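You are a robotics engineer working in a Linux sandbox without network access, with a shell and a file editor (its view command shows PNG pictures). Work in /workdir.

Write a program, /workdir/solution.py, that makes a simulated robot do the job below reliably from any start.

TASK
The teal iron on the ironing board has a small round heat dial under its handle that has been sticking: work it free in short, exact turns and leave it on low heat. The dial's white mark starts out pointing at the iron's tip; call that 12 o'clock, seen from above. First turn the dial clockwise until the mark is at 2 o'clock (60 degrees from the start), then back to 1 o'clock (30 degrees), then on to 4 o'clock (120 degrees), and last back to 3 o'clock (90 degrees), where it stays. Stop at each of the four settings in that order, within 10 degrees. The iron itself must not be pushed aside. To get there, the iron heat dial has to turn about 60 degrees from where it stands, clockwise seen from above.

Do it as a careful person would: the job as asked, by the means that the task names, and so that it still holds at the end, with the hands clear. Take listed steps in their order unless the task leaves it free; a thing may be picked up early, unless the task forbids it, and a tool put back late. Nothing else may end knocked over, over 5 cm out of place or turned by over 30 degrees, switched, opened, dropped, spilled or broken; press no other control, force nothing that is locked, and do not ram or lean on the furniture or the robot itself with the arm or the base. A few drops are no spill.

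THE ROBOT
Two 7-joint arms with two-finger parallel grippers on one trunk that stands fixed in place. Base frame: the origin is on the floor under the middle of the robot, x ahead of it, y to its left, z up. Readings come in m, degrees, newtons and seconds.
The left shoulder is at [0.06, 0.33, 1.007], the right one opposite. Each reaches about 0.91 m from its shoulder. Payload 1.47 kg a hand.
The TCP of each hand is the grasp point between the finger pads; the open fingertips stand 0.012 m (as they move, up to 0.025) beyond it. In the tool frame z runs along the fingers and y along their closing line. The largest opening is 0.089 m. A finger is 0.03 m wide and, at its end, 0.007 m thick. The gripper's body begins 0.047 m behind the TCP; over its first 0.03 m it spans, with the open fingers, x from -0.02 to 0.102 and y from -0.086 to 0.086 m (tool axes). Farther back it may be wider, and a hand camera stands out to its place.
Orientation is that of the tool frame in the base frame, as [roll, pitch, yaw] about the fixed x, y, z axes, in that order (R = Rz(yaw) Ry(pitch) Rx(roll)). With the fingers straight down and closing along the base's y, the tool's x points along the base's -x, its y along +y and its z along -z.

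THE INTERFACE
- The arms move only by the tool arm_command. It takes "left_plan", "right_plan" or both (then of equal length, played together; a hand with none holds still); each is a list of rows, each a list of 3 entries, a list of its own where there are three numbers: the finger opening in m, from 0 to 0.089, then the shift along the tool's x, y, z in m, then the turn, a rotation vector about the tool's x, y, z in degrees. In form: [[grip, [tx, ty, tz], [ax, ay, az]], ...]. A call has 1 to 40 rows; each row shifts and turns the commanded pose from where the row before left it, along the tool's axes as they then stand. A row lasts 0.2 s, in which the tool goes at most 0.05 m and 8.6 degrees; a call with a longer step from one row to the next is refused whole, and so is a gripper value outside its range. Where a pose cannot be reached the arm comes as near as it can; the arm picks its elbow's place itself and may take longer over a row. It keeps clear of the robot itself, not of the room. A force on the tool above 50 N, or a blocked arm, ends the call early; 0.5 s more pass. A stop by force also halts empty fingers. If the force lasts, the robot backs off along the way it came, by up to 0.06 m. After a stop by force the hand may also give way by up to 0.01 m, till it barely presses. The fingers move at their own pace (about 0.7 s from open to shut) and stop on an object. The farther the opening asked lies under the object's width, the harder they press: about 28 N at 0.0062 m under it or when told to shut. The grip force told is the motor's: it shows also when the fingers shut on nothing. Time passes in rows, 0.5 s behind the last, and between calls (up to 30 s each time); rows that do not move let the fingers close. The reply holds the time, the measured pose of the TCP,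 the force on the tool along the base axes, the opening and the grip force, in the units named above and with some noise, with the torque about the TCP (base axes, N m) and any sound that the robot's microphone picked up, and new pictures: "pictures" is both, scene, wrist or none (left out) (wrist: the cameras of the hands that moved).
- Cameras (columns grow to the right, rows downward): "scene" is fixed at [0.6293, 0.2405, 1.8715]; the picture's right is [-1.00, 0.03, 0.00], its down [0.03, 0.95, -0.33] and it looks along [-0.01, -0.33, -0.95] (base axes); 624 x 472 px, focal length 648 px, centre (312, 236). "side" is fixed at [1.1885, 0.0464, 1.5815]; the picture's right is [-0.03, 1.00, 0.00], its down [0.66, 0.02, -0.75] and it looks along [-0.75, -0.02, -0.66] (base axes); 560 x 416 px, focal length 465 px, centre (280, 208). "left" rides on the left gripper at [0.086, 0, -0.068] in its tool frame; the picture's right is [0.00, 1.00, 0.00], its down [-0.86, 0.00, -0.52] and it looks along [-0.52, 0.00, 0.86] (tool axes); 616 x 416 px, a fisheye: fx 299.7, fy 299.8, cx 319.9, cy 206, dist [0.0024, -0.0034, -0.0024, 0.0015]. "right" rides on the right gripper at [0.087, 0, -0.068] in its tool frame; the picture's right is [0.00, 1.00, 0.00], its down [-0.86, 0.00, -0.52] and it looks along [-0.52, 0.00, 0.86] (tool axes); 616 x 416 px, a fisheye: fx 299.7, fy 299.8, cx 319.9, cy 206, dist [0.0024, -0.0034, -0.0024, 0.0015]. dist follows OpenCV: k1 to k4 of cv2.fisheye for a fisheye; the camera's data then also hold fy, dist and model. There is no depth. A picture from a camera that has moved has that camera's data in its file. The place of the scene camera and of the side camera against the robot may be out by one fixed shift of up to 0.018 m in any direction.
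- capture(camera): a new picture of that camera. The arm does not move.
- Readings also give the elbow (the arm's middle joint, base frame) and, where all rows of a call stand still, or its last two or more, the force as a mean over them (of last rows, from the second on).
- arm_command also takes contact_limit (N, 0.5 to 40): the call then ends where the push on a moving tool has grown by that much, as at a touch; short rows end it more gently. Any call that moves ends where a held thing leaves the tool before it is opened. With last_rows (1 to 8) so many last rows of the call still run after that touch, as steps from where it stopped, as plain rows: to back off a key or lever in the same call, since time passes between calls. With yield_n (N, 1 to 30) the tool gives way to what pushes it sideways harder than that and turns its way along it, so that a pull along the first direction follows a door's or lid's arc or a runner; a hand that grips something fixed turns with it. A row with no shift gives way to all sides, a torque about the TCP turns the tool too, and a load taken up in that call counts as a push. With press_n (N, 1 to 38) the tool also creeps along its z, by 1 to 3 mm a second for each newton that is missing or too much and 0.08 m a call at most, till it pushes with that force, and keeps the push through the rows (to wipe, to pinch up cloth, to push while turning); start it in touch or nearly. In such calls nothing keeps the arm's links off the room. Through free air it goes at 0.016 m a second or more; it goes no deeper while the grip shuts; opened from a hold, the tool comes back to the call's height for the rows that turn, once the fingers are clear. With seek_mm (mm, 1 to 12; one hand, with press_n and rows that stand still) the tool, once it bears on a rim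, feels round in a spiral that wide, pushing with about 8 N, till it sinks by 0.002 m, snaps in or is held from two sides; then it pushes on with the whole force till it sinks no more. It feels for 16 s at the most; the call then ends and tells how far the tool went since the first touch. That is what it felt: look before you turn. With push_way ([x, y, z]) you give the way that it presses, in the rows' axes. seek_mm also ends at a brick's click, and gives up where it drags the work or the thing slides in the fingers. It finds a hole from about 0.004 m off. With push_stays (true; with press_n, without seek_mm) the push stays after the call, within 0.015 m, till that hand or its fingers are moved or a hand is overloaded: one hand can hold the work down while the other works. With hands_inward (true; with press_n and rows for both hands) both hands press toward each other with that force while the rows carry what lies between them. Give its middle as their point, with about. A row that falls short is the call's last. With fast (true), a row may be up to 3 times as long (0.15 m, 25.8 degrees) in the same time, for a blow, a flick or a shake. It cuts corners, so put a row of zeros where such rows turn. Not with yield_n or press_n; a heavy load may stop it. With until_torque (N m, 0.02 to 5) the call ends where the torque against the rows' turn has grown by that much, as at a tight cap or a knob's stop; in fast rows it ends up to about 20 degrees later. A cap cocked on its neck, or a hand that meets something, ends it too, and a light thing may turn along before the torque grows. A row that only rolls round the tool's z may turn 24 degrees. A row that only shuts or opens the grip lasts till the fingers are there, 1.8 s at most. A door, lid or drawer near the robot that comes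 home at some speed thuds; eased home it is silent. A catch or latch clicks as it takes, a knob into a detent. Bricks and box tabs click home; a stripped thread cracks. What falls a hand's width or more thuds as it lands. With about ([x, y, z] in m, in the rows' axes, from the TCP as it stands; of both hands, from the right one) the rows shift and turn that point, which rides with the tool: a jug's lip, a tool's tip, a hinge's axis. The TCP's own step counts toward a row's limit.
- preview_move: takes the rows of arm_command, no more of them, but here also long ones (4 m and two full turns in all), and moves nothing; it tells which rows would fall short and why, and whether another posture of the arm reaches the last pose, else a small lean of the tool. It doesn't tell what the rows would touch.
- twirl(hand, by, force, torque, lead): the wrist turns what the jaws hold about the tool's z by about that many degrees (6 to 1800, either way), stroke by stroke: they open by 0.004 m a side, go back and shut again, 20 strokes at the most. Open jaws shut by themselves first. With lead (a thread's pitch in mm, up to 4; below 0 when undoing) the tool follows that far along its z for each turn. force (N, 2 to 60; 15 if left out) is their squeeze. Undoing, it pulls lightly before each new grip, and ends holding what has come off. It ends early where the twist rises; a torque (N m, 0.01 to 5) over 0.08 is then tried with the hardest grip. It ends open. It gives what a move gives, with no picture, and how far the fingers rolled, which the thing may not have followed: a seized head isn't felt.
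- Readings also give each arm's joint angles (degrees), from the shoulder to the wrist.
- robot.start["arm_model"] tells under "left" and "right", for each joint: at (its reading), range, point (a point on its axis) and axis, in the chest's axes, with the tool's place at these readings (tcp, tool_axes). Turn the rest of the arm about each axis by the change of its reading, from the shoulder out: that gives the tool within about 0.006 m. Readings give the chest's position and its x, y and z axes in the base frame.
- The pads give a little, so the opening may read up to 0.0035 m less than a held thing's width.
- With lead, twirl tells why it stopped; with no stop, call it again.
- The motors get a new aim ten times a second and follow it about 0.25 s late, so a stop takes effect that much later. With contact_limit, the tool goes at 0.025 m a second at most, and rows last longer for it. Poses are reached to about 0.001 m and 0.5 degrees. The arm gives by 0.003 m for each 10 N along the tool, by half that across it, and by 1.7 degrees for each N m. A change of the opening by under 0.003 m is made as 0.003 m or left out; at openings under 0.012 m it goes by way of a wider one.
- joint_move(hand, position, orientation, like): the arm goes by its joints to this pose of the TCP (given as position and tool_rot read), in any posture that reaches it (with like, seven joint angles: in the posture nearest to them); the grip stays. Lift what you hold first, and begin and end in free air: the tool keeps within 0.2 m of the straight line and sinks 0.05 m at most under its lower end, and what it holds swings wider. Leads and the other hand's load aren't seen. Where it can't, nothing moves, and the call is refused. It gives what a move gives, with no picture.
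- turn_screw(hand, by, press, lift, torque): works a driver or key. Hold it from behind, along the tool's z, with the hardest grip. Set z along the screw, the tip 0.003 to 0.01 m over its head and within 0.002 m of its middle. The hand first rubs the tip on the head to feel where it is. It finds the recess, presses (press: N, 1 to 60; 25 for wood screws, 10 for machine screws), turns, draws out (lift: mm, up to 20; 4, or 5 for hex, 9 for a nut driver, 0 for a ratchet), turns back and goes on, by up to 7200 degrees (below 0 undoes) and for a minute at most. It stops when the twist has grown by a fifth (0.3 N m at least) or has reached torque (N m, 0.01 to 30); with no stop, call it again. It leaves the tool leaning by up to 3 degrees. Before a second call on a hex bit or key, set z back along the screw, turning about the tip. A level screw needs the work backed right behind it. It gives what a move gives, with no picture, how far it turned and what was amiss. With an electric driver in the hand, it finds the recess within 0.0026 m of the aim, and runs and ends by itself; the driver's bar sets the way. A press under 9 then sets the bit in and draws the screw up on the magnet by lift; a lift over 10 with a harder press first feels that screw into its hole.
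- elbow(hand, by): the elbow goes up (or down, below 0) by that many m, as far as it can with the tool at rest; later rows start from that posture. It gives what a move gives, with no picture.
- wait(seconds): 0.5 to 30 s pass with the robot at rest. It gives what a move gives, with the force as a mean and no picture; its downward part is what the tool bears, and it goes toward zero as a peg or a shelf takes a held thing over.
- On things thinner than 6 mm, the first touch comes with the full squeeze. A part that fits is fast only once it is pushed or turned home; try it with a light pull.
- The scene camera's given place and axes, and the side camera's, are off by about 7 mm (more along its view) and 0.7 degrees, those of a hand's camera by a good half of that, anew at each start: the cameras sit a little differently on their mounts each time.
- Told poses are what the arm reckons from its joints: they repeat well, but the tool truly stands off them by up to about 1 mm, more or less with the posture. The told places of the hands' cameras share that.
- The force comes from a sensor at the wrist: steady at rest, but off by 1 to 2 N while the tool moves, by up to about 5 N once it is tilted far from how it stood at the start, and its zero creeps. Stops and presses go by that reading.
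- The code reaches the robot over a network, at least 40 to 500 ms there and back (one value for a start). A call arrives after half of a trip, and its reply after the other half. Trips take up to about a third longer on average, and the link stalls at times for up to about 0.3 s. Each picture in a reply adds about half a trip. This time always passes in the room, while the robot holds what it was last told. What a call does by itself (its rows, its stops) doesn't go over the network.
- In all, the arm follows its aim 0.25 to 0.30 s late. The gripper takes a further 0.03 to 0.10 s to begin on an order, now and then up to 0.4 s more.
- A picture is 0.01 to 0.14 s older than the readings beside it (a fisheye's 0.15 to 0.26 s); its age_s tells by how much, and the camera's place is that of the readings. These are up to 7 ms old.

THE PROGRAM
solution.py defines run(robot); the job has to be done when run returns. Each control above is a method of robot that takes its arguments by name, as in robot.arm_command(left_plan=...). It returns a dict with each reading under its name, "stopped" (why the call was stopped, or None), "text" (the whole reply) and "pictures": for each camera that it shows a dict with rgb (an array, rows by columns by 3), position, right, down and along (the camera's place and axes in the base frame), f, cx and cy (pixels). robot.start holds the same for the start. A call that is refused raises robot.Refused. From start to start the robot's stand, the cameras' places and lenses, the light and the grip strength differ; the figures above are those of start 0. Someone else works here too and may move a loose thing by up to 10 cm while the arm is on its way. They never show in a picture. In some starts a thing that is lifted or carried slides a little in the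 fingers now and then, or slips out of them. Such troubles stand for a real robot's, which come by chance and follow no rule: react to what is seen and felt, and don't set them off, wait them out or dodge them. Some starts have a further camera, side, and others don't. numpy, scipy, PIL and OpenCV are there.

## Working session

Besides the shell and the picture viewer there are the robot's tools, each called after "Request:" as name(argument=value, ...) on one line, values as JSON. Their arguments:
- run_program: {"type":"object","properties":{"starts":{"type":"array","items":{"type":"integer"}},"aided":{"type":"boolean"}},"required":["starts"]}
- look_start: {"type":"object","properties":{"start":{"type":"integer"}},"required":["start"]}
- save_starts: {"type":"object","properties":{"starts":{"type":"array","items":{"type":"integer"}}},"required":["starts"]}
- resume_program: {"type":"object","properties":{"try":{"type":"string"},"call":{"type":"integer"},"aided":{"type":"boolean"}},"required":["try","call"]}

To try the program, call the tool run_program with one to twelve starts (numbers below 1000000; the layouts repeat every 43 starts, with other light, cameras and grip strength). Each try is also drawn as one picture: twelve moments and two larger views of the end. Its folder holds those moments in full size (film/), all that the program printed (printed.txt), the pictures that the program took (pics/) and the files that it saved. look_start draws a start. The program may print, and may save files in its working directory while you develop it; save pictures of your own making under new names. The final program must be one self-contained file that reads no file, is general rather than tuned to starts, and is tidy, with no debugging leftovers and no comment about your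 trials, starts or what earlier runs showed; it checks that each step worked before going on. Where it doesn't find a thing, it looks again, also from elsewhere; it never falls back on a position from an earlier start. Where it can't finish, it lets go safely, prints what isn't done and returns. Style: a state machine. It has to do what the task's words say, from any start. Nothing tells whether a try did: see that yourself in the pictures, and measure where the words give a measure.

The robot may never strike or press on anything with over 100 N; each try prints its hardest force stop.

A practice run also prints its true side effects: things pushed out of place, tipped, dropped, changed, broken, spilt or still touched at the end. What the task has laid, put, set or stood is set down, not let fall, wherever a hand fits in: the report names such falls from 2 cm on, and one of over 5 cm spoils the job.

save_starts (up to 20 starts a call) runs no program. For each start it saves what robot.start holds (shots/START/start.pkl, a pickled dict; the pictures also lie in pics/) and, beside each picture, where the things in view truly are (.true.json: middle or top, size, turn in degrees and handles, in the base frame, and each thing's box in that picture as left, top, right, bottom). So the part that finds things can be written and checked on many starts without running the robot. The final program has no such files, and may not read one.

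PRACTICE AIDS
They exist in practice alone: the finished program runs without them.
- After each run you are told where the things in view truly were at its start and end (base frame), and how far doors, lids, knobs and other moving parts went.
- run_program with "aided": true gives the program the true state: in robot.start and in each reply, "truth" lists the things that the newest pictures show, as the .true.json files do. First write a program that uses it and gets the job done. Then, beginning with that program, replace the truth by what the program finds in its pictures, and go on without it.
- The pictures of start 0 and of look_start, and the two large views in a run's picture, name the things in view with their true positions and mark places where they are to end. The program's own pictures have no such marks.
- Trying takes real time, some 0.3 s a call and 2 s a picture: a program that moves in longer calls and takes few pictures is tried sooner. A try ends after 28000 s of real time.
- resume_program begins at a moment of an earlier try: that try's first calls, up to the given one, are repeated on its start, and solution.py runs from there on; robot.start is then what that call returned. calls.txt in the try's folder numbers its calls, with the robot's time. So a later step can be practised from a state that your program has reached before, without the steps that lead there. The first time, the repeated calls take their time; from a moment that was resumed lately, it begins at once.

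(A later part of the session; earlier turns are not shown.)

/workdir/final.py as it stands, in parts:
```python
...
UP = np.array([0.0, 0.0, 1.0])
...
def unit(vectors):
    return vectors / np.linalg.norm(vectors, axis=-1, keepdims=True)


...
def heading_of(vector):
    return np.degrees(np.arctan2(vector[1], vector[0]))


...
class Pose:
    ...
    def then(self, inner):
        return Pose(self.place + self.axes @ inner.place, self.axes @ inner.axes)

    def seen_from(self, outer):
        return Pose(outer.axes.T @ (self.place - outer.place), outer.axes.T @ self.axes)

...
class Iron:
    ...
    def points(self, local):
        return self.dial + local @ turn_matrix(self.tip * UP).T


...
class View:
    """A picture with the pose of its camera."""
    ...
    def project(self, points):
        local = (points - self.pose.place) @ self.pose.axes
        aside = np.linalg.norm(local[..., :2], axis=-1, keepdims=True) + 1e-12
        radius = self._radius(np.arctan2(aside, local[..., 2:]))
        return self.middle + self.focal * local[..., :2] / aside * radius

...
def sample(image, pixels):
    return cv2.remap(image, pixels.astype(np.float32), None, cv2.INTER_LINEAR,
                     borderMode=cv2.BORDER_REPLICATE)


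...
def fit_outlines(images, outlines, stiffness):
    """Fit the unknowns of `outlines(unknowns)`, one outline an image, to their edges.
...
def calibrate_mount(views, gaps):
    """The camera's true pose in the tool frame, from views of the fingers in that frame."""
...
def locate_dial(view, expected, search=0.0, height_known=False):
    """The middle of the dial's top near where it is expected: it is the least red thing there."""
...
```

```bash
cd /workdir && cat runs/016*/printed.txt | cut -c1-220; ls runs/016*/pics
```

```text
start piv [0.7565 0.1091 0.9533] hd -36.7 F [ 3.7 -4.1 -2.2] M [0.35, 0.46, -0.61] 0.0409 27.5 15.1 [0.757, 0.111, 0.939] [0.747, 0.101, 0.936] 45.0 0
turn piv [0.7563 0.1092 0.9535] hd -42.0 F [ 0.8 -3.5 -2.4] M [0.49, 0.46, -0.49] 0.0409 27.2 20.4 [0.757, 0.111, 0.939] [0.747, 0.101, 0.936] 45.0 0
turn piv [0.7561 0.1093 0.9533] hd -47.5 F [-0.8 -2.8 -1.6] M [0.46, 0.52, -0.53] 0.0409 26.8 25.7 [0.757, 0.111, 0.939] [0.747, 0.101, 0.936] 44.0 0
turn piv [0.7559 0.1087 0.9533] hd -53.2 F [-0.5 -1.7 -2.2] M [0.54, 0.52, -0.49] 0.0409 26.4 30.9 [0.757, 0.111, 0.939] [0.746, 0.1, 0.936] 44.0 0
turn piv [0.7563 0.1101 0.953 ] hd -58.8 F [-0.3 -1.9 -2.4] M [0.62, 0.5, -0.42] 0.0409 27.0 36.1 [0.757, 0.112, 0.939] [0.747, 0.101, 0.936] 43.0 0
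turn piv [0.7559 0.1096 0.9534] hd -64.4 F [-0.8 -2.1 -2.8] M [0.72, 0.28, -0.41] 0.0409 27.2 40.9 [0.757, 0.111, 0.94] [0.747, 0.101, 0.936] 43.0 0
open piv [0.756  0.1093 0.9519] hd -64.4 F [ 6.1 -2.  -3.4] M [0.6, 0.24, -0.41] 0.044 0.1 41.0 [0.757, 0.111, 0.94] [0.747, 0.101, 0.936] 43.0 0
open piv [0.7559 0.1092 0.9518] hd -64.4 F [ 4.9 -2.5 -3. ] M [0.55, 0.24, -0.43] 0.0468 0.1 41.0 [0.757, 0.111, 0.94] [0.747, 0.101, 0.936] 43.0 0
open piv [0.756  0.1093 0.9518] hd -64.4 F [ 4.3 -2.9 -3.4] M [0.56, 0.25, -0.43] 0.0501 0.0 41.0 [0.757, 0.111, 0.94] [0.747, 0.101, 0.936] 43.0 0
open piv [0.756  0.1092 0.9518] hd -64.4 F [ 4.2 -2.7 -3. ] M [0.56, 0.26, -0.4] 0.056 0.1 41.0 [0.757, 0.111, 0.94] [0.747, 0.101, 0.936] 43.0 0
040_left.json
040_left.png
043_left.json
043_left.png
045_left.json
045_left.png
048_left.json
048_left.png
050_left.json
050_left.png
053_left.json
053_left.png
055_left.json
055_left.png
058_left.json
058_left.png
060_left.json
060_left.png
062_left.json
062_left.png
```

View /workdir/runs/015_start102/pics/035_left.png

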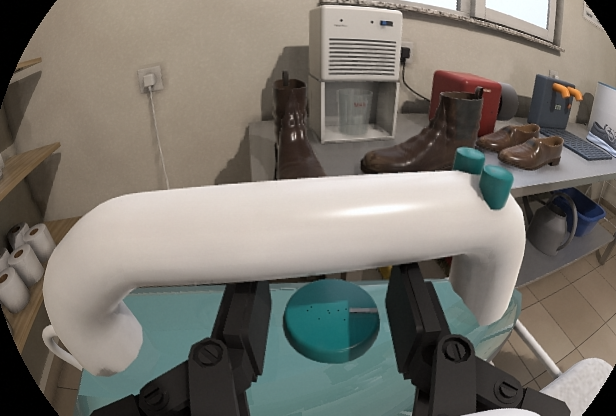

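View /workdir/runs/015_start102/film.png

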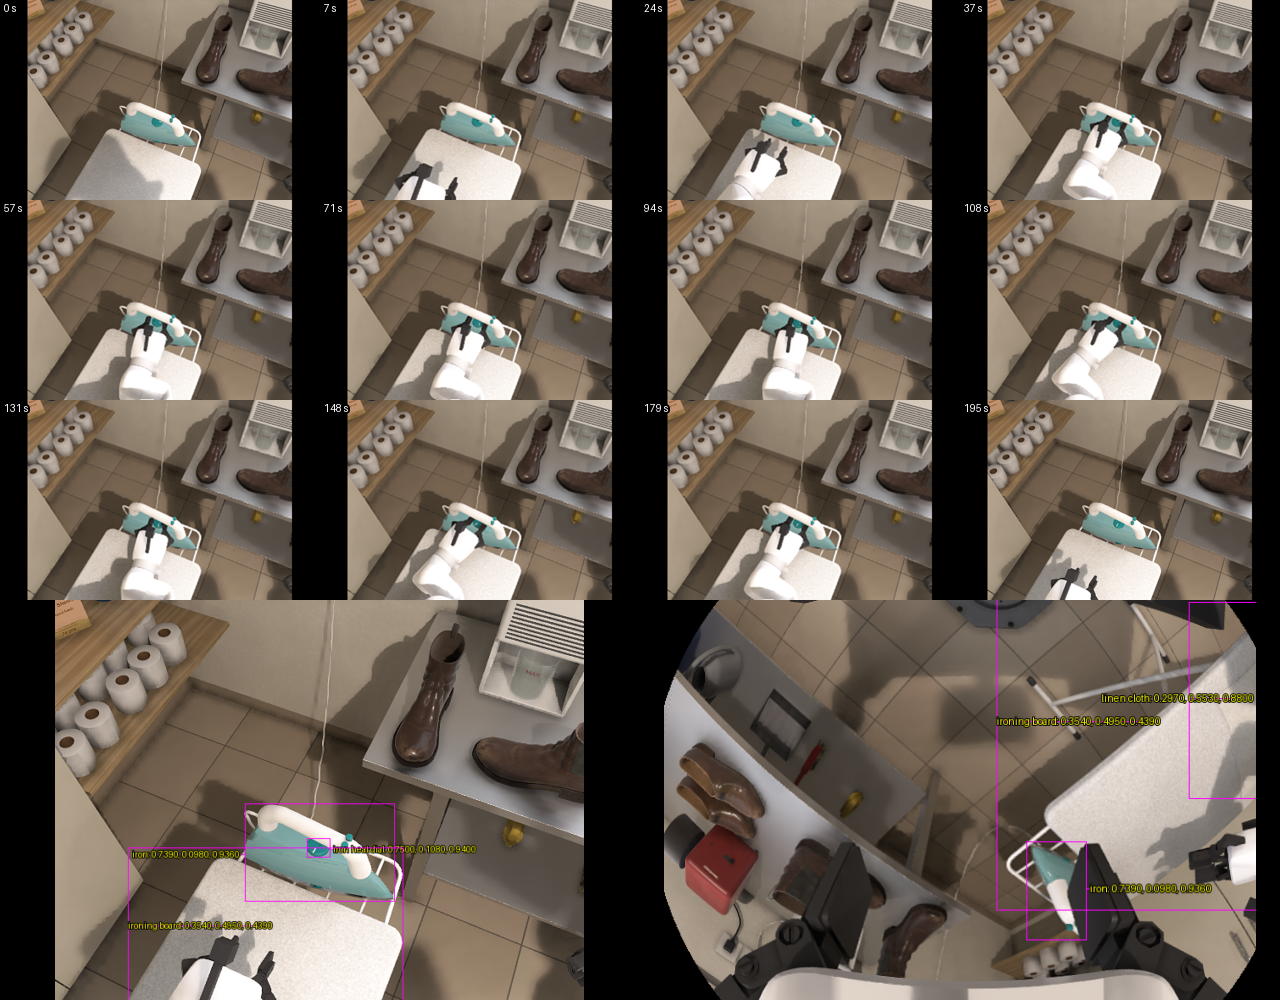

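```bash
cd /workdir && cat > off7.py <<'EOF'
import pickle,glob,sys,numpy as np,cv2
from final import *
np.set_printoptions(suppress=True,linewidth=200,precision=2)
def pose(r): return Pose(np.array(r['left_position']),Rotation.from_euler('xyz',r['left_tool_rot'],degrees=True).as_matrix())
def load(d):
    A=pickle.load(open(d+'/views.pkl','rb')); out=[]; last=None; cal=[]; gaps=[]; mount=None
    for r in A:
        if 'left_position' in r and r['call']!='capture': last=r
        if r['call']=='capture' and r['tag']=='calibrate':
            p=r['pictures']['left']; cal.append(View(p,View(p).pose.seen_from(pose(last)))); gaps.append(last['left_finger_gap'])
            if len(cal)==2: mount=calibrate_mount(cal,gaps); cal=[]; gaps=[]
        if r['call']=='capture' and r['tag']=='read_dial':
            v=View(r['pictures']['left'],pose(last).then(mount)); tr={t['name']:t for t in r['truth']}
            p=pose(last); g=p.place+0.014*p.axes[:,2]; g[2]=p.place[2]-0.0104
            if not out: g=locate_dial(v,g,search=0.006); z=g[2]
            g[2]=z
            try: dial=locate_dial(v,g,height_known=True)
            except Setback: continue
            v.rgb=v.rgb.astype(np.uint8)
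            out.append((v,dial,tr['iron']['yaw']+180,tr['iron heat dial']['now'],heading_of(p.axes[:,2])))
    return out
if __name__=='__main__':
    D={d:load(d) for d in sorted(glob.glob('runs/015_*')+glob.glob('runs/012_*'))}
    pickle.dump(D,open('close.pkl','wb')); print({k:len(v) for k,v in D.items()})
EOF
python off7.py
cat > off8.py <<'EOF'
import pickle,numpy as np,cv2
from final import *
np.set_printoptions(suppress=True,linewidth=200,precision=2)
D=pickle.load(open('close.pkl','rb'))
def outline(iron,eye,H,s,r,side,xs):
    axis=iron.points(np.column_stack([xs,0*xs,H+s*xs])); along=unit(axis[-1]-axis[0])
    sight=axis[0]-eye; sight-=along*(sight@along); d=np.linalg.norm(sight); sight/=d
    n=np.cross(along,sight); n*=np.sign(n[2])*side
    pts=axis+r*(n*np.sqrt(1-(r/d)**2)-sight*r/d)
    return pts,np.tile(along,(len(xs),1))
tiles=[]
for k in ('runs/015_start111','runs/015_start101','runs/015_start124'):
  for i in (1,2,4):
    v,dial,tip,now,hd=D[k][i]; im=cv2.resize(v.rgb[130:340,60:560,::-1],None,fx=1.3,fy=1.3)
    for side in (1,-1):
        p,t=outline(Iron(dial,tip),v.pose.place,0.047,-0.05,0.015,side,np.linspace(-0.06,0.06,13))
        for q in v.project(p): cv2.circle(im,(int((q[0]-60)*1.3),int((q[1]-130)*1.3)),2,(0,0,255),-1)
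    tiles.append(im)
cv2.imwrite('handle_dbg.png',np.vstack([np.hstack(tiles[i:i+3]) for i in (0,3,6)]))
EOF
python off8.py
```

```text
{'runs/012_start101': 10, 'runs/012_start102': 10, 'runs/012_start105': 10, 'runs/012_start108': 10, 'runs/012_start111': 10, 'runs/012_start114': 10, 'runs/012_start117': 10, 'runs/012_start119': 10, 'runs/012_start121': 11, 'runs/012_start122': 10, 'runs/012_start123': 10, 'runs/012_start124': 10, 'runs/015_start101': 10, 'runs/015_start102': 11, 'runs/015_start105': 10, 'runs/015_start108': 10, 'runs/015_start111': 10, 'runs/015_start113': 10, 'runs/015_start114': 10, 'runs/015_start117': 10, 'runs/015_start119': 10, 'runs/015_start121': 10, 'runs/015_start122': 10, 'runs/015_start124': 10}
```

View /workdir/handle_dbg.png

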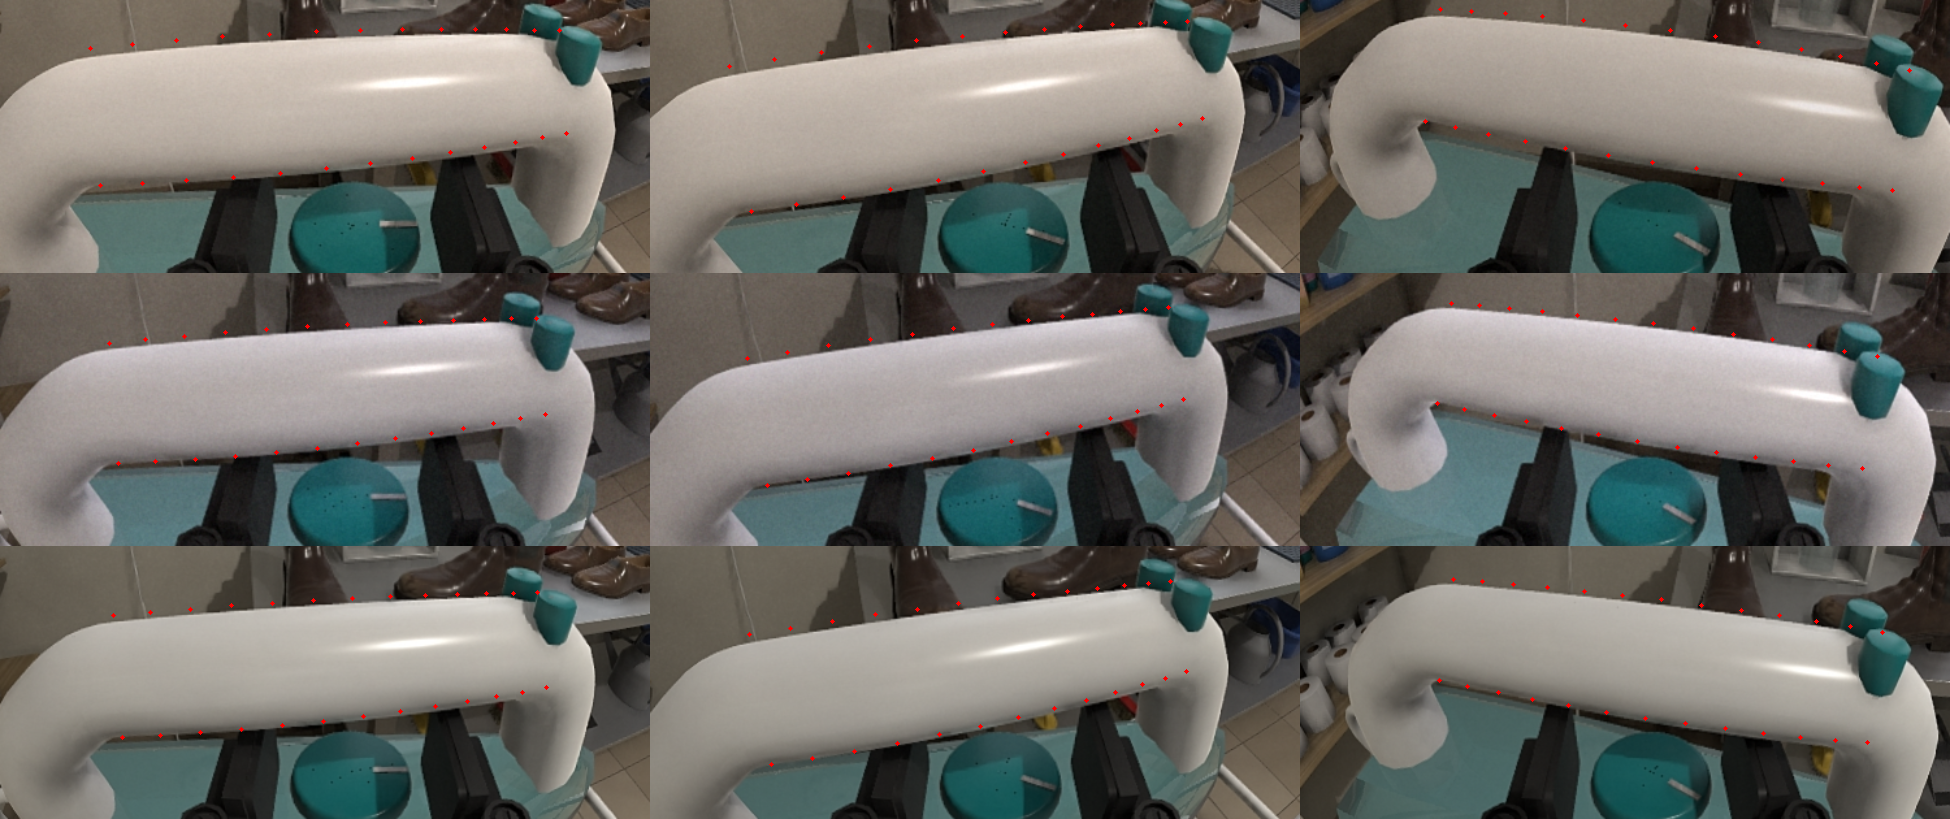

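```bash
cd /workdir && cat > off8.py <<'EOF'
import pickle,numpy as np,cv2,sys
from final import *
np.set_printoptions(suppress=True,linewidth=200,precision=1)
D=pickle.load(open('close.pkl','rb'))
def handle_outline(iron,eye,A,B,r=0.015):
    axis=iron.points(np.linspace(A,B,30)); along=unit(axis[-1]-axis[0])
    out=np.cross(along,axis[0]-eye); side=-np.sign(out[2]); d=np.linalg.norm(out)
    down=side*out/d; toward=side*np.cross(along,down)
    s=r/d
    return axis+r*(down*np.sqrt(1-s*s)+toward*s), np.tile(side*along,(30,1))
def heading(v,iron,A,B):
    red=np.ascontiguousarray(v.rgb[...,0]).astype(np.float32)
    def outl(c): return [v.outline(*handle_outline(Iron(iron.dial+c[1]/1000*UP,iron.tip+c[0]),v.pose.place,A,B))]
    c,s=fit_outlines([red],outl,np.zeros(2)); return iron.tip+c[0],c[1],s
v,dial,tip,_,_=D['runs/015_start111'][1]
A,B=np.array([-0.05,0,0.0495]),np.array([0.035,0,0.0452])
p,t=handle_outline(Iron(dial,tip),v.pose.place,A,B); px,n=v.outline(p,t); print(px[[0,15,29]],n[15], (p[15]-Iron(dial,tip).points((A+B)/2))*1000, v.pose.place-dial)
for za,zb in ((0.0485,0.0445),(0.048,0.045)):
  A[2],B[2]=za,zb; print(za,zb)
  for k,L in D.items():
    R=np.array([(*heading(v,Iron(dial,225.0),A,B),tip,hd) for v,dial,tip,now,hd in L])
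    print(k[5:],R[:,0]-R[:,3],'dz %.1f'%R[:,1].mean(),'sup %.2f'%R[:,2].min(),(R[-1,3]))
EOF
python off8.py
```

```text
[[169.5 271.1]
 [324.9 258.2]
 [444.9 241.6]] [0.1 1. ] [ -8.    6.7 -10.9] [-0.   0.1  0.1]
0.0485 0.0445
012_start101 [-2.3 -1.1 -3.1 -3.3 -3.2 -0.8 -3.9 -3.1 -1.2 -3.2] dz -3.2 sup 0.27 225.0
012_start102 [ 0.8 -4.3 -2.7 -4.8 -1.4 -4.8 -2.  -1.7 -1.4 -4.7] dz -2.4 sup 0.30 225.0
012_start105 [-2.8 -2.8 -3.9 -3.5 -3.1 -3.7 -4.  -3.2 -1.8 -3.4] dz -3.7 sup 0.23 225.0
012_start108 [-3.5 -3.7 -1.2 -3.7 -0.5 -3.8 -3.9 -4.1 -3.9 -0.7] dz -3.2 sup 0.33 225.0
012_start111 [-1.4  0.5 -3.2  0.1 -0.2 -0.8 -1.4 -1.6  0.7  0.1] dz -1.6 sup 0.03 225.0
012_start114 [-2.8 -3.5 -3.2 -3.2 -3.3 -3.  -4.1 -3.7 -3.3 -3.3] dz -3.7 sup 0.37 225.0
012_start117 [-4.9 -4.6 -2.8 -4.9 -3.7 -4.7 -1.3 -0.6 -5.  -4.1] dz -2.2 sup 0.03 225.0
012_start119 [-0.8 -3.9 -2.9 -2.9 -4.  -3.4 -1.3 -2.2 -2.8 -3. ] dz -1.2 sup 0.03 225.0
012_start121 [-5.  -2.8 -3.  -3.8 -0.8 -1.  -3.2 -2.7 -2.4 -4.3 -4.1] dz -3.9 sup 0.07 224.0
012_start122 [-2.6 -5.2 -4.7 -4.8 -1.  -4.9 -4.3 -5.2 -5.2 -1.5] dz -2.4 sup 0.07 225.0
012_start123 [-3.4 -3.8 -1.  -0.5 -0.4 -1.1 -1.2 -1.6 -1.1 -0.8] dz -2.2 sup 0.27 225.0
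012_start124 [-3.4 -2.5 -3.7 -3.6 -0.4 -1.2 -3.8 -3.7 -3.6 -3.4] dz -3.2 sup 0.23 225.0
015_start101 [-3.1 -3.4 -3.7 -3.5 -0.4 -3.4 -3.6 -3.3 -1.4 -3.1] dz -3.5 sup 0.27 225.0
015_start102 [-0.9 -4.6 -1.7 -1.3 -1.2 -1.1 -1.1 -0.8 -0.8 -0.8 -0.8] dz -2.3 sup 0.27 221.0
015_start105 [-2.9 -3.6 -4.  -3.6 -3.2 -3.5 -4.1 -4.  -3.4 -3.3] dz -3.7 sup 0.33 225.0
015_start108 [-2.9 -3.8 -0.8 -3.9 -2.9 -3.8 -0.8 -4.  -3.7 -0.5] dz -3.0 sup 0.37 225.0
015_start111 [ 1.9  1.2 -1.6  1.3  0.9 -0.8 -1.9 -3.5 -1.  -2.8] dz -1.7 sup 0.07 225.0
015_start113 [-1.4  0.1 -1.3  0.5 -0.2  1.2 -2.2 -2.6 -0.1  0.2] dz -2.0 sup 0.00 225.0
015_start114 [-1.5 -1.1 -3.1 -3.8 -3.2 -3.3 -4.  -3.8 -3.6 -3.5] dz -3.3 sup 0.17 225.0
015_start117 [-3.2 -3.8 -4.5 -4.6 -4.6 -4.7 -4.5 -3.7 -5.2 -3.6] dz -2.2 sup 0.10 225.0
015_start119 [-3.5 -4.1 -1.2 -3.  -3.  -4.  -3.2 -2.9 -3.2 -3.6] dz -1.6 sup 0.07 225.0
015_start121 [-4.5  0.5 -3.1 -2.4 -3.6 -2.1 -3.2 -3.4 -1.8 -0.6] dz -3.0 sup 0.10 225.0
015_start122 [-2.7 -4.4 -4.5 -4.7 -1.7 -5.3 -5.  -5.  -5.6 -1.9] dz -2.3 sup 0.07 225.0
015_start124 [ 0.2 -1.6 -1.  -3.5 -0.4 -3.1 -3.6 -4.1 -3.8 -3.2] dz -2.9 sup 0.20 225.0
0.048 0.045
012_start101 [-2.6 -1.5 -3.7 -3.9 -3.9  0.3 -4.2 -3.7 -1.7 -3.9] dz -3.1 sup 0.27 225.0
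012_start102 [ 0.1 -4.9 -3.3 -5.4 -1.8 -2.4 -2.6 -2.4 -4.2 -5.2] dz -2.4 sup 0.27 225.0
012_start105 [-3.5 -3.4 -4.5 -4.2 -3.8 -4.3 -4.6 -3.9 -2.4 -4. ] dz -3.7 sup 0.23 225.0
012_start108 [-4.2 -4.3 -1.7 -4.4 -1.1 -4.5 -4.6 -4.8 -4.6 -1.3] dz -3.3 sup 0.33 225.0
012_start111 [ 2.8  0.4 -3.1 -0.1 -1.1 -1.3 -1.  -2.1  0.1 -0.8] dz -1.3 sup 0.03 225.0
012_start114 [-3.5 -4.1 -3.7 -3.5 -3.7 -3.3 -4.8 -3.9 -3.9 -0.5] dz -3.7 sup 0.27 225.0
012_start117 [-5.7 -5.6 -3.9 -5.8 -4.2 -5.5 -1.8 -1.6 -5.9 -4.8] dz -2.3 sup 0.07 225.0
012_start119 [-1.5 -4.6 -2.4 -3.7 -4.7 -4.   0.9  1.  -1.4 -3.8] dz -1.0 sup 0.07 225.0
012_start121 [-8.9 -3.6 -3.7 -5.1 -2.  -2.7 -4.4 -3.4 -3.  -0.4 -5.5] dz -4.3 sup 0.13 224.0
012_start122 [-2.7 -6.1 -5.7 -5.4 -1.7 -5.7 -5.8 -5.8 -5.9 -2. ] dz -2.5 sup 0.10 225.0
012_start123 [-4.3 -4.5 -1.7 -1.  -1.  -1.8 -1.8 -2.2 -1.6 -1.4] dz -2.3 sup 0.27 225.0
012_start124 [ 1.5 -2.3 -4.3 -4.2 -0.8 -1.9 -4.3 -3.1 -4.4 -0.7] dz -2.9 sup 0.23 225.0
015_start101 [-3.7 -4.1 -4.4 -4.2 -0.9 -4.  -4.3 -3.7 -0.2 -3.7] dz -3.4 sup 0.23 225.0
015_start102 [-1.2 -5.2 -1.6 -2.1 -1.7 -1.7 -0.8 -0.9 -1.5 -1.4 -1.4] dz -2.2 sup 0.20 221.0
015_start105 [-3.2 -4.3 -4.6 -4.2 -1.  -4.1 -4.7 -4.6 -4.1 -1.2] dz -3.8 sup 0.33 225.0
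015_start108 [-3.5 -4.4 -1.5 -4.5 -3.7 -4.4 -1.4 -4.7 -4.3 -1.1] dz -3.1 sup 0.37 225.0
015_start111 [ 1.3  0.5 -2.2  0.6 -0.1 -1.1 -2.3 -4.1 -1.5  3.3] dz -1.7 sup 0.03 225.0
015_start113 [ 1.5  0.6 -1.8  2.9 -0.9  1.  -1.7 -1.7  0.7 -0.9] dz -1.3 sup 0.07 225.0
015_start114 [-2.2 -1.2 -3.8 -4.5 -4.  -4.  -4.6 -4.5 -4.2 -4.2] dz -3.4 sup 0.20 225.0
015_start117 [-4.6 -5.8 -3.9 -5.4 -4.5 -5.4  0.1  1.  -5.9 -1.8] dz -2.1 sup 0.10 225.0
015_start119 [-4.2 -4.8 -0.5 -3.8 -3.7 -4.1 -0.4  0.2 -4.1 -4.2] dz -1.8 sup 0.07 225.0
015_start121 [-5.2 -0.2 -3.7 -3.3 -0.9 -3.  -3.9 -4.1 -2.4 -1.4] dz -3.0 sup 0.13 225.0
015_start122 [-3.4 -5.1 -5.  -5.5 -2.2 -6.2 -5.9 -5.9 -6.4 -4. ] dz -2.5 sup 0.07 225.0
015_start124 [-0.4 -2.1 -1.3 -3.9 -1.1 -3.8 -4.5 -4.7 -4.4 -3.9] dz -2.9 sup 0.20 225.0
```

```bash
cd /workdir && sed -i 's/red=np.ascontiguousarray(v.rgb\[...,0\]).astype(np.float32)/red=-np.ascontiguousarray(v.rgb[...,0]).astype(np.float32)/' off8.py && python off8.py
```

```text
[[169.5 271.1]
 [324.9 258.2]
 [444.9 241.6]] [0.1 1. ] [ -8.    6.7 -10.9] [-0.   0.1  0.1]
0.0485 0.0445
012_start101 [-1.8 -1.4 -1.7 -1.5 -1.4 -1.5 -1.5 -1.7 -1.6 -1.4] dz -0.1 sup 0.83 225.0
012_start102 [-2.4 -2.3 -2.6 -2.7 -2.7 -2.7 -2.5 -2.7 -2.7 -2.9] dz -0.4 sup 0.97 225.0
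012_start105 [-0.4 -1.4 -1.6 -1.6 -1.5 -1.6 -1.7 -1.6 -1.7 -1.4] dz -0.3 sup 0.60 225.0
012_start108 [-1.4 -1.4 -1.5 -1.5 -1.8 -1.4 -1.6 -1.6 -1.6 -1.9] dz -0.5 sup 0.87 225.0
012_start111 [-1.7 -1.6 -1.5 -1.5 -1.9 -1.6 -1.5 -1.5 -1.7 -2.1] dz -0.3 sup 0.80 225.0
012_start114 [-1.1 -1.5 -1.4 -1.5 -1.4 -1.5 -1.6 -1.4 -1.6 -1.5] dz -0.6 sup 0.90 225.0
012_start117 [-2.4 -1.7 -1.5 -1.6 -4.2 -1.5 -1.6 -1.5 -1.7 -4.4] dz -0.0 sup 0.60 225.0
012_start119 [-1.8 -1.6 -1.5 -1.7 -1.9 -1.5 -1.6 -1.5 -1.7 -3.6] dz -0.1 sup 0.67 225.0
012_start121 [-1.6 -1.5 -1.6 -1.7 -1.9 -1.  -1.3 -1.3 -1.2 -1.9 -2.2] dz -0.7 sup 0.73 224.0
012_start122 [-2.7 -1.4 -1.2 -1.3 -4.3 -1.4 -1.3 -1.3 -1.5 -4.3] dz -0.3 sup 0.50 225.0
012_start123 [-1.9 -1.7 -1.5 -1.7 -1.8 -1.7 -1.5 -1.5 -1.7 -1.9] dz -0.3 sup 0.93 225.0
012_start124 [-1.7 -1.7 -1.6 -1.6 -1.1 -1.7 -1.8 -1.7 -1.8 -1.2] dz -0.3 sup 0.90 225.0
015_start101 [-1.2 -1.6 -1.5 -1.6 -1.6 -1.5 -1.5 -1.6 -1.7 -1.4] dz -0.0 sup 0.80 225.0
015_start102 [-2.3 -2.7 -1.7 -2.1 -2.1 -1.6 -1.7 -1.6 -1.8  2.6 -1.8] dz -0.6 sup 0.43 221.0
015_start105 [-0.7 -1.6 -1.6 -1.6 -1.7 -1.4 -1.6 -1.6 -1.5 -1.5] dz -0.2 sup 0.70 225.0
015_start108 [-1.  -1.4 -1.5 -1.6 -1.7 -1.4 -1.5 -1.6 -1.6 -1.8] dz -0.5 sup 0.80 225.0
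015_start111 [-1.7 -1.4 -1.5 -1.5 -1.9 -1.5 -1.5 -1.5 -1.5 -1.7] dz -0.3 sup 0.80 225.0
015_start113 [-1.9 -1.6 -1.6 -1.7 -1.8 -1.6 -1.5 -1.6 -1.5 -1.8] dz -0.4 sup 0.80 225.0
015_start114 [-1.  -1.4 -1.5 -1.5 -1.7 -1.5 -1.5 -1.5 -1.5 -1.6] dz -0.5 sup 0.87 225.0
015_start117 [-2.8 -1.7 -1.6 -1.7 -4.4 -1.8 -1.6 -1.6 -1.7 -4.2] dz -0.0 sup 0.60 225.0
015_start119 [-1.9 -1.7 -1.5 -1.6 -2.1 -1.7 -1.5 -1.6 -1.7 -2.5] dz -0.2 sup 0.67 225.0
015_start121 [-1.8 -1.8 -1.6 -1.4 -1.8 -1.5 -1.6 -1.5 -1.5 -1.9] dz -0.6 sup 0.70 225.0
015_start122 [-2.2 -1.4 -1.4 -1.8 -4.4 -1.7 -1.6 -1.7 -1.7 -4.7] dz -0.3 sup 0.57 225.0
015_start124 [-1.4 -1.7 -1.6 -1.7 -1.7 -1.6 -1.7 -1.8 -1.6 -1.3] dz -0.2 sup 0.87 225.0
0.048 0.045
012_start101 [-2.5 -2.1 -2.3 -2.2 -2.1 -2.2 -2.2 -2.3 -2.2 -2. ] dz -0.2 sup 0.87 225.0
012_start102 [-3.1 -3.  -3.1 -3.4 -3.4 -3.4 -3.1 -3.3 -3.4 -3.5] dz -0.5 sup 0.97 225.0
012_start105 [-1.2 -2.1 -2.2 -2.3 -2.2 -2.3 -2.3 -2.3 -2.4 -2.1] dz -0.4 sup 0.60 225.0
012_start108 [-2.1 -2.1 -2.2 -2.2 -2.5 -2.1 -2.2 -2.2 -2.2 -2.5] dz -0.6 sup 0.87 225.0
012_start111 [-2.5 -2.3 -2.2 -2.2 -2.6 -2.3 -2.2 -2.2 -2.4 -2.8] dz -0.4 sup 0.80 225.0
012_start114 [-1.8 -2.2 -2.1 -2.2 -2.1 -2.2 -2.3 -2.1 -2.3 -2.2] dz -0.7 sup 0.90 225.0
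012_start117 [-3.  -2.4 -2.2 -2.4 -4.8 -2.3 -2.4 -2.3 -2.5 -3.2] dz -0.2 sup 0.60 225.0
012_start119 [-2.6 -2.3 -2.2 -2.4 -2.6 -2.2 -2.3 -2.3 -2.4 -3.5] dz -0.2 sup 0.53 225.0
012_start121 [-2.3 -2.2 -2.3 -2.4 -2.5 -1.7 -2.  -2.  -1.9 -2.6 -2.9] dz -0.8 sup 0.77 224.0
012_start122 [-3.3 -2.1 -2.  -2.1 -4.9 -2.2 -2.  -2.  -2.3 -2.9] dz -0.5 sup 0.57 225.0
012_start123 [-2.5 -2.3 -2.1 -2.4 -2.5 -2.3 -2.1 -2.2 -2.3 -2.5] dz -0.4 sup 0.93 225.0
012_start124 [-2.4 -2.4 -2.3 -2.3 -1.8 -2.4 -2.4 -2.4 -2.4 -1.9] dz -0.4 sup 0.90 225.0
015_start101 [-1.9 -2.3 -2.2 -2.3 -2.2 -2.2 -2.2 -2.3 -2.4 -2.1] dz -0.1 sup 0.80 225.0
015_start102 [-3.  -3.3 -2.3 -2.7 -2.  -2.3 -2.4 -2.2 -2.4  1.9 -2.1] dz -0.7 sup 0.43 221.0
015_start105 [-1.3 -2.3 -2.2 -2.3 -2.4 -2.1 -2.2 -2.2 -2.2 -2.1] dz -0.3 sup 0.70 225.0
015_start108 [-1.7 -2.1 -2.1 -2.2 -2.3 -2.1 -2.2 -2.2 -2.3 -2.5] dz -0.6 sup 0.80 225.0
015_start111 [-2.4 -2.1 -2.1 -2.2 -2.6 -2.2 -2.1 -2.1 -2.2 -2.4] dz -0.4 sup 0.80 225.0
015_start113 [-2.6 -2.3 -2.2 -2.4 -2.5 -2.3 -2.2 -2.3 -2.2 -2.5] dz -0.5 sup 0.80 225.0
015_start114 [-1.7 -2.1 -2.1 -2.1 -2.4 -2.1 -2.1 -2.1 -2.2 -2.3] dz -0.6 sup 0.87 225.0
015_start117 [-3.2 -2.4 -2.4 -2.4 -5.  -2.5 -2.3 -2.3 -2.5 -4.6] dz -0.1 sup 0.70 225.0
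015_start119 [-2.7 -2.5 -2.2 -2.4 -2.9 -2.4 -2.2 -2.3 -2.4 -2.9] dz -0.3 sup 0.70 225.0
015_start121 [-2.5 -2.5 -2.3 -2.1 -2.5 -2.2 -2.3 -2.2 -2.2 -2.7] dz -0.7 sup 0.67 225.0
015_start122 [-2.8 -2.1 -2.2 -2.5 -3.2 -2.5 -2.4 -2.4 -2.5 -3.3] dz -0.5 sup 0.57 225.0
015_start124 [-2.1 -2.4 -2.2 -2.3 -2.4 -2.3 -2.4 -2.4 -2.3 -2. ] dz -0.3 sup 0.87 225.0
```

```bash
cd /workdir && cat > off8.py <<'EOF'
import pickle,numpy as np,cv2,sys
from final import *
np.set_printoptions(suppress=True,linewidth=200,precision=1)
D=pickle.load(open('close.pkl','rb'))
def handle_outline(iron,eye,A,B,r=0.015):
    axis=iron.points(np.linspace(A,B,30)); along=unit(axis[-1]-axis[0])
    out=np.cross(along,axis[0]-eye); side=-np.sign(out[2]); d=np.linalg.norm(out)
    down=side*out/d; toward=side*np.cross(along,down)
    s=r/d
    return axis+r*(down*np.sqrt(1-s*s)+toward*s), np.tile(side*along,(30,1))
def heading(v,iron,A,B,mode):
    f=v.rgb.astype(np.float32)
    img={'min':-f.min(axis=2),'logmin':-60*np.log(f.min(axis=2)+30)}[mode]
    def out(turn,rise): return v.outline(*handle_outline(Iron(iron.dial+rise/1000*UP,iron.tip+turn),v.pose.place,A,B))
    def contrast(t):
        p,n=out(*t); return (sample(img,(p+2.5*n)[None])-sample(img,(p-2.5*n)[None])).mean()
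    t0=np.array(max(itertools.product(np.arange(-10,10.1,1.0),np.arange(-2,2.1,0.5)),key=contrast))
    c,s=fit_outlines([img],lambda c:[out(*(t0+c))],np.zeros(2)); c=c+t0; return iron.tip+c[0],c[1],s,t0[0]
if __name__=='__main__':
  A,B=np.array([-0.045,0,0.0492]),np.array([0.035,0,0.0432])
  for mode in ('min','logmin'):
    print(mode)
    for k,L in D.items():
        R=np.array([(*heading(v,Iron(dial,225.0),A,B,mode),tip,hd) for v,dial,tip,now,hd in L])
        print(k[5:],R[:,0]-R[:,4],'dz %.1f'%R[:,1].mean(),'sup %.2f'%R[:,2].min(),R[-1,4],'coarse',np.abs(225+R[:,3]-R[:,4]).max())
EOF
python off8.py
```

```text
min
012_start101 [-0.1  0.2 -0.   0.1  0.1  0.1  0.  -0.1  0.   0.1] dz 0.2 sup 0.93 225.0 coarse 1.0
012_start102 [-0.8 -0.7 -1.  -1.2 -1.2 -1.3 -1.  -1.1 -1.1 -1.3] dz -0.1 sup 1.00 225.0 coarse 2.0
012_start105 [ 0.   0.2 -0.   0.   0.   0.  -0.1 -0.  -0.1  0.1] dz 0.1 sup 0.77 225.0 coarse 1.0
012_start108 [ 0.2  0.1  0.   0.1 -0.3  0.1  0.  -0.  -0.  -0.2] dz -0.2 sup 0.90 225.0 coarse 1.0
012_start111 [ 0.   0.1  0.   0.2 -0.2  0.   0.1  0.1 -0.  -0.3] dz 0.0 sup 0.90 225.0 coarse 2.0
012_start114 [ 0.3  0.   0.1  0.1  0.1  0.1  0.   0.2  0.1 -0.1] dz -0.2 sup 0.93 225.0 coarse 1.0
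012_start117 [-0.4  0.2  0.3  0.1 -2.5  0.2  0.2  0.2  0.3 -2.7] dz 0.3 sup 0.60 225.0 coarse 3.0
012_start119 [ 0.1  0.2  0.2  0.1 -2.7  0.2  0.1  0.2  0.1 -2.7] dz 0.4 sup 0.47 225.0 coarse 2.0
012_start121 [-0.   0.2  0.1  0.  -1.4  0.7  0.3  0.4  0.4 -0.5 -0.4] dz -0.4 sup 0.57 224.0 coarse 2.0
012_start122 [-0.2  0.5  0.6  0.4 -2.4  0.5  0.5  0.5  0.4 -2.6] dz -0.1 sup 0.50 225.0 coarse 3.0
012_start123 [-0.4 -0.1  0.1 -0.2 -0.3 -0.1  0.  -0.  -0.1 -0.4] dz -0.0 sup 0.97 225.0 coarse 1.0
012_start124 [-0.2 -0.1 -0.1 -0.   0.3 -0.1 -0.2 -0.2 -0.2  0.2] dz 0.0 sup 0.90 225.0 coarse 1.0
015_start101 [ 0.3 -0.   0.  -0.   0.   0.1  0.  -0.  -0.   0.2] dz 0.3 sup 0.87 225.0 coarse 1.0
015_start102 [-0.7 -1.1 -0.3 -0.5 -0.7 -0.  -0.1 -0.1 -0.3 -0.4 -0.4] dz -0.2 sup 0.90 221.0 coarse 2.0
015_start105 [ 0.3 -0.  -0.  -0.  -0.2  0.1 -0.  -0.   0.   0.1] dz 0.1 sup 0.77 225.0 coarse 1.0
015_start108 [ 0.5  0.1  0.1 -0.  -0.2  0.1  0.  -0.  -0.  -0.3] dz -0.2 sup 0.87 225.0 coarse 1.0
015_start111 [ 0.   0.2  0.1  0.1 -0.1  0.1  0.1  0.1  0.2 -0.1] dz 0.0 sup 0.80 225.0 coarse 2.0
015_start113 [-0.1  0.1  0.1  0.  -0.1  0.1  0.1  0.   0.1 -0.1] dz -0.1 sup 0.83 225.0 coarse 2.0
015_start114 [ 0.4  0.2  0.1  0.1 -0.2  0.1  0.1  0.1  0.1 -0.1] dz -0.2 sup 0.90 225.0 coarse 1.0
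015_start117 [-0.3  0.2  0.1  0.1 -2.6  0.1  0.1  0.2  0.1 -2.4] dz 0.3 sup 0.53 225.0 coarse 3.0
015_start119 [-0.1  0.1  0.2  0.2 -2.6  0.1  0.2  0.2  0.1 -2.9] dz 0.2 sup 0.57 225.0 coarse 3.0
015_start121 [-0.2 -0.   0.1  0.2 -1.   0.2  0.   0.1  0.1 -1.1] dz -0.2 sup 0.63 225.0 coarse 2.0
015_start122 [ 0.   0.3  0.4 -0.  -2.8  0.1  0.1  0.1  0.1 -2.8] dz 0.0 sup 0.50 225.0 coarse 3.0
015_start124 [ 0.2 -0.1 -0.1 -0.1 -0.2 -0.1 -0.2 -0.2 -0.1  0.1] dz 0.1 sup 0.93 225.0 coarse 1.0
logmin
012_start101 [ 0.   0.2 -0.1  0.1  0.1  0.1 -0.  -0.1  0.   0.1] dz 0.1 sup 0.93 225.0 coarse 0.0
012_start102 [-0.9 -0.8 -1.1 -1.2 -1.3 -1.3 -1.1 -1.2 -1.2 -1.4] dz -0.1 sup 0.97 225.0 coarse 2.0
012_start105 [ 0.1  0.2 -0.   0.  -0.   0.1 -0.1 -0.1 -0.   0.1] dz -0.0 sup 0.77 225.0 coarse 1.0
012_start108 [ 0.1  0.1 -0.   0.1 -0.3  0.1 -0.  -0.1 -0.  -0.2] dz -0.3 sup 0.87 225.0 coarse 1.0
012_start111 [ 0.1  0.1  0.   0.1 -0.2  0.   0.1  0.1 -0.  -0.2] dz -0.0 sup 0.80 225.0 coarse 1.0
012_start114 [ 0.2  0.   0.1  0.1  0.   0.1 -0.   0.1  0.1 -0.1] dz -0.3 sup 0.93 225.0 coarse 0.0
012_start117 [-0.2  0.2  0.2  0.1 -0.2  0.2  0.2  0.2  0.2 -0.3] dz 0.1 sup 0.63 225.0 coarse 3.0
012_start119 [ 0.   0.2  0.2  0.1 -0.   0.2  0.1  0.1  0.1  0. ] dz 0.1 sup 0.67 225.0 coarse 1.0
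012_start121 [ 0.   0.2  0.1  0.  -0.3  0.7  0.3  0.3  0.4 -0.3 -0.3] dz -0.5 sup 0.77 224.0 coarse 1.0
012_start122 [-0.1  0.5  0.5  0.4 -0.5  0.4  0.5  0.5  0.4 -2.1] dz -0.3 sup 0.43 225.0 coarse 3.0
012_start123 [-0.4 -0.1  0.  -0.2 -0.3 -0.1 -0.  -0.1 -0.1 -0.4] dz -0.1 sup 0.93 225.0 coarse 1.0
012_start124 [-0.2 -0.1 -0.1 -0.   0.2 -0.1 -0.3 -0.2 -0.2  0.2] dz -0.0 sup 0.87 225.0 coarse 1.0
015_start101 [ 0.2 -0.  -0.  -0.   0.1  0.   0.  -0.1 -0.   0.1] dz 0.2 sup 0.87 225.0 coarse 1.0
015_start102 [-0.8 -1.1 -0.3 -0.5 -0.7 -0.  -0.2 -0.2 -0.3 -0.4 -0.3] dz -0.3 sup 0.83 221.0 coarse 2.0
015_start105 [ 0.1 -0.1 -0.1 -0.  -0.2  0.1 -0.1 -0.   0.1  0. ] dz 0.0 sup 0.77 225.0 coarse 1.0
015_start108 [ 0.4  0.1  0.  -0.  -0.3  0.1 -0.  -0.1 -0.1 -0.3] dz -0.3 sup 0.87 225.0 coarse 1.0
015_start111 [ 0.   0.1  0.1  0.1 -0.1  0.1  0.1  0.1  0.1  0. ] dz -0.0 sup 0.77 225.0 coarse 1.0
015_start113 [-0.1  0.1  0.1 -0.  -0.1  0.1  0.1 -0.   0.2 -0.1] dz -0.1 sup 0.87 225.0 coarse 1.0
015_start114 [ 0.4  0.2  0.1  0.1 -0.3  0.1  0.1  0.1  0.1 -0.1] dz -0.2 sup 0.90 225.0 coarse 1.0
015_start117 [-0.2  0.2  0.1  0.2 -0.4  0.1  0.1  0.1  0.1 -0.5] dz 0.1 sup 0.63 225.0 coarse 2.0
015_start119 [ 0.   0.   0.2  0.2 -0.2  0.1  0.2  0.2  0.1 -0.2] dz -0.0 sup 0.63 225.0 coarse 2.0
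015_start121 [-0.2  0.   0.1  0.2 -0.1  0.3  0.   0.1  0.1 -0.3] dz -0.4 sup 0.70 225.0 coarse 1.0
015_start122 [ 0.2  0.4  0.3 -0.  -0.7  0.   0.1  0.1  0.1 -0.9] dz -0.3 sup 0.57 225.0 coarse 3.0
015_start124 [ 0.1 -0.1 -0.2 -0.1 -0.2 -0.  -0.2 -0.3 -0.   0.1] dz 0.0 sup 0.93 225.0 coarse 1.0
```

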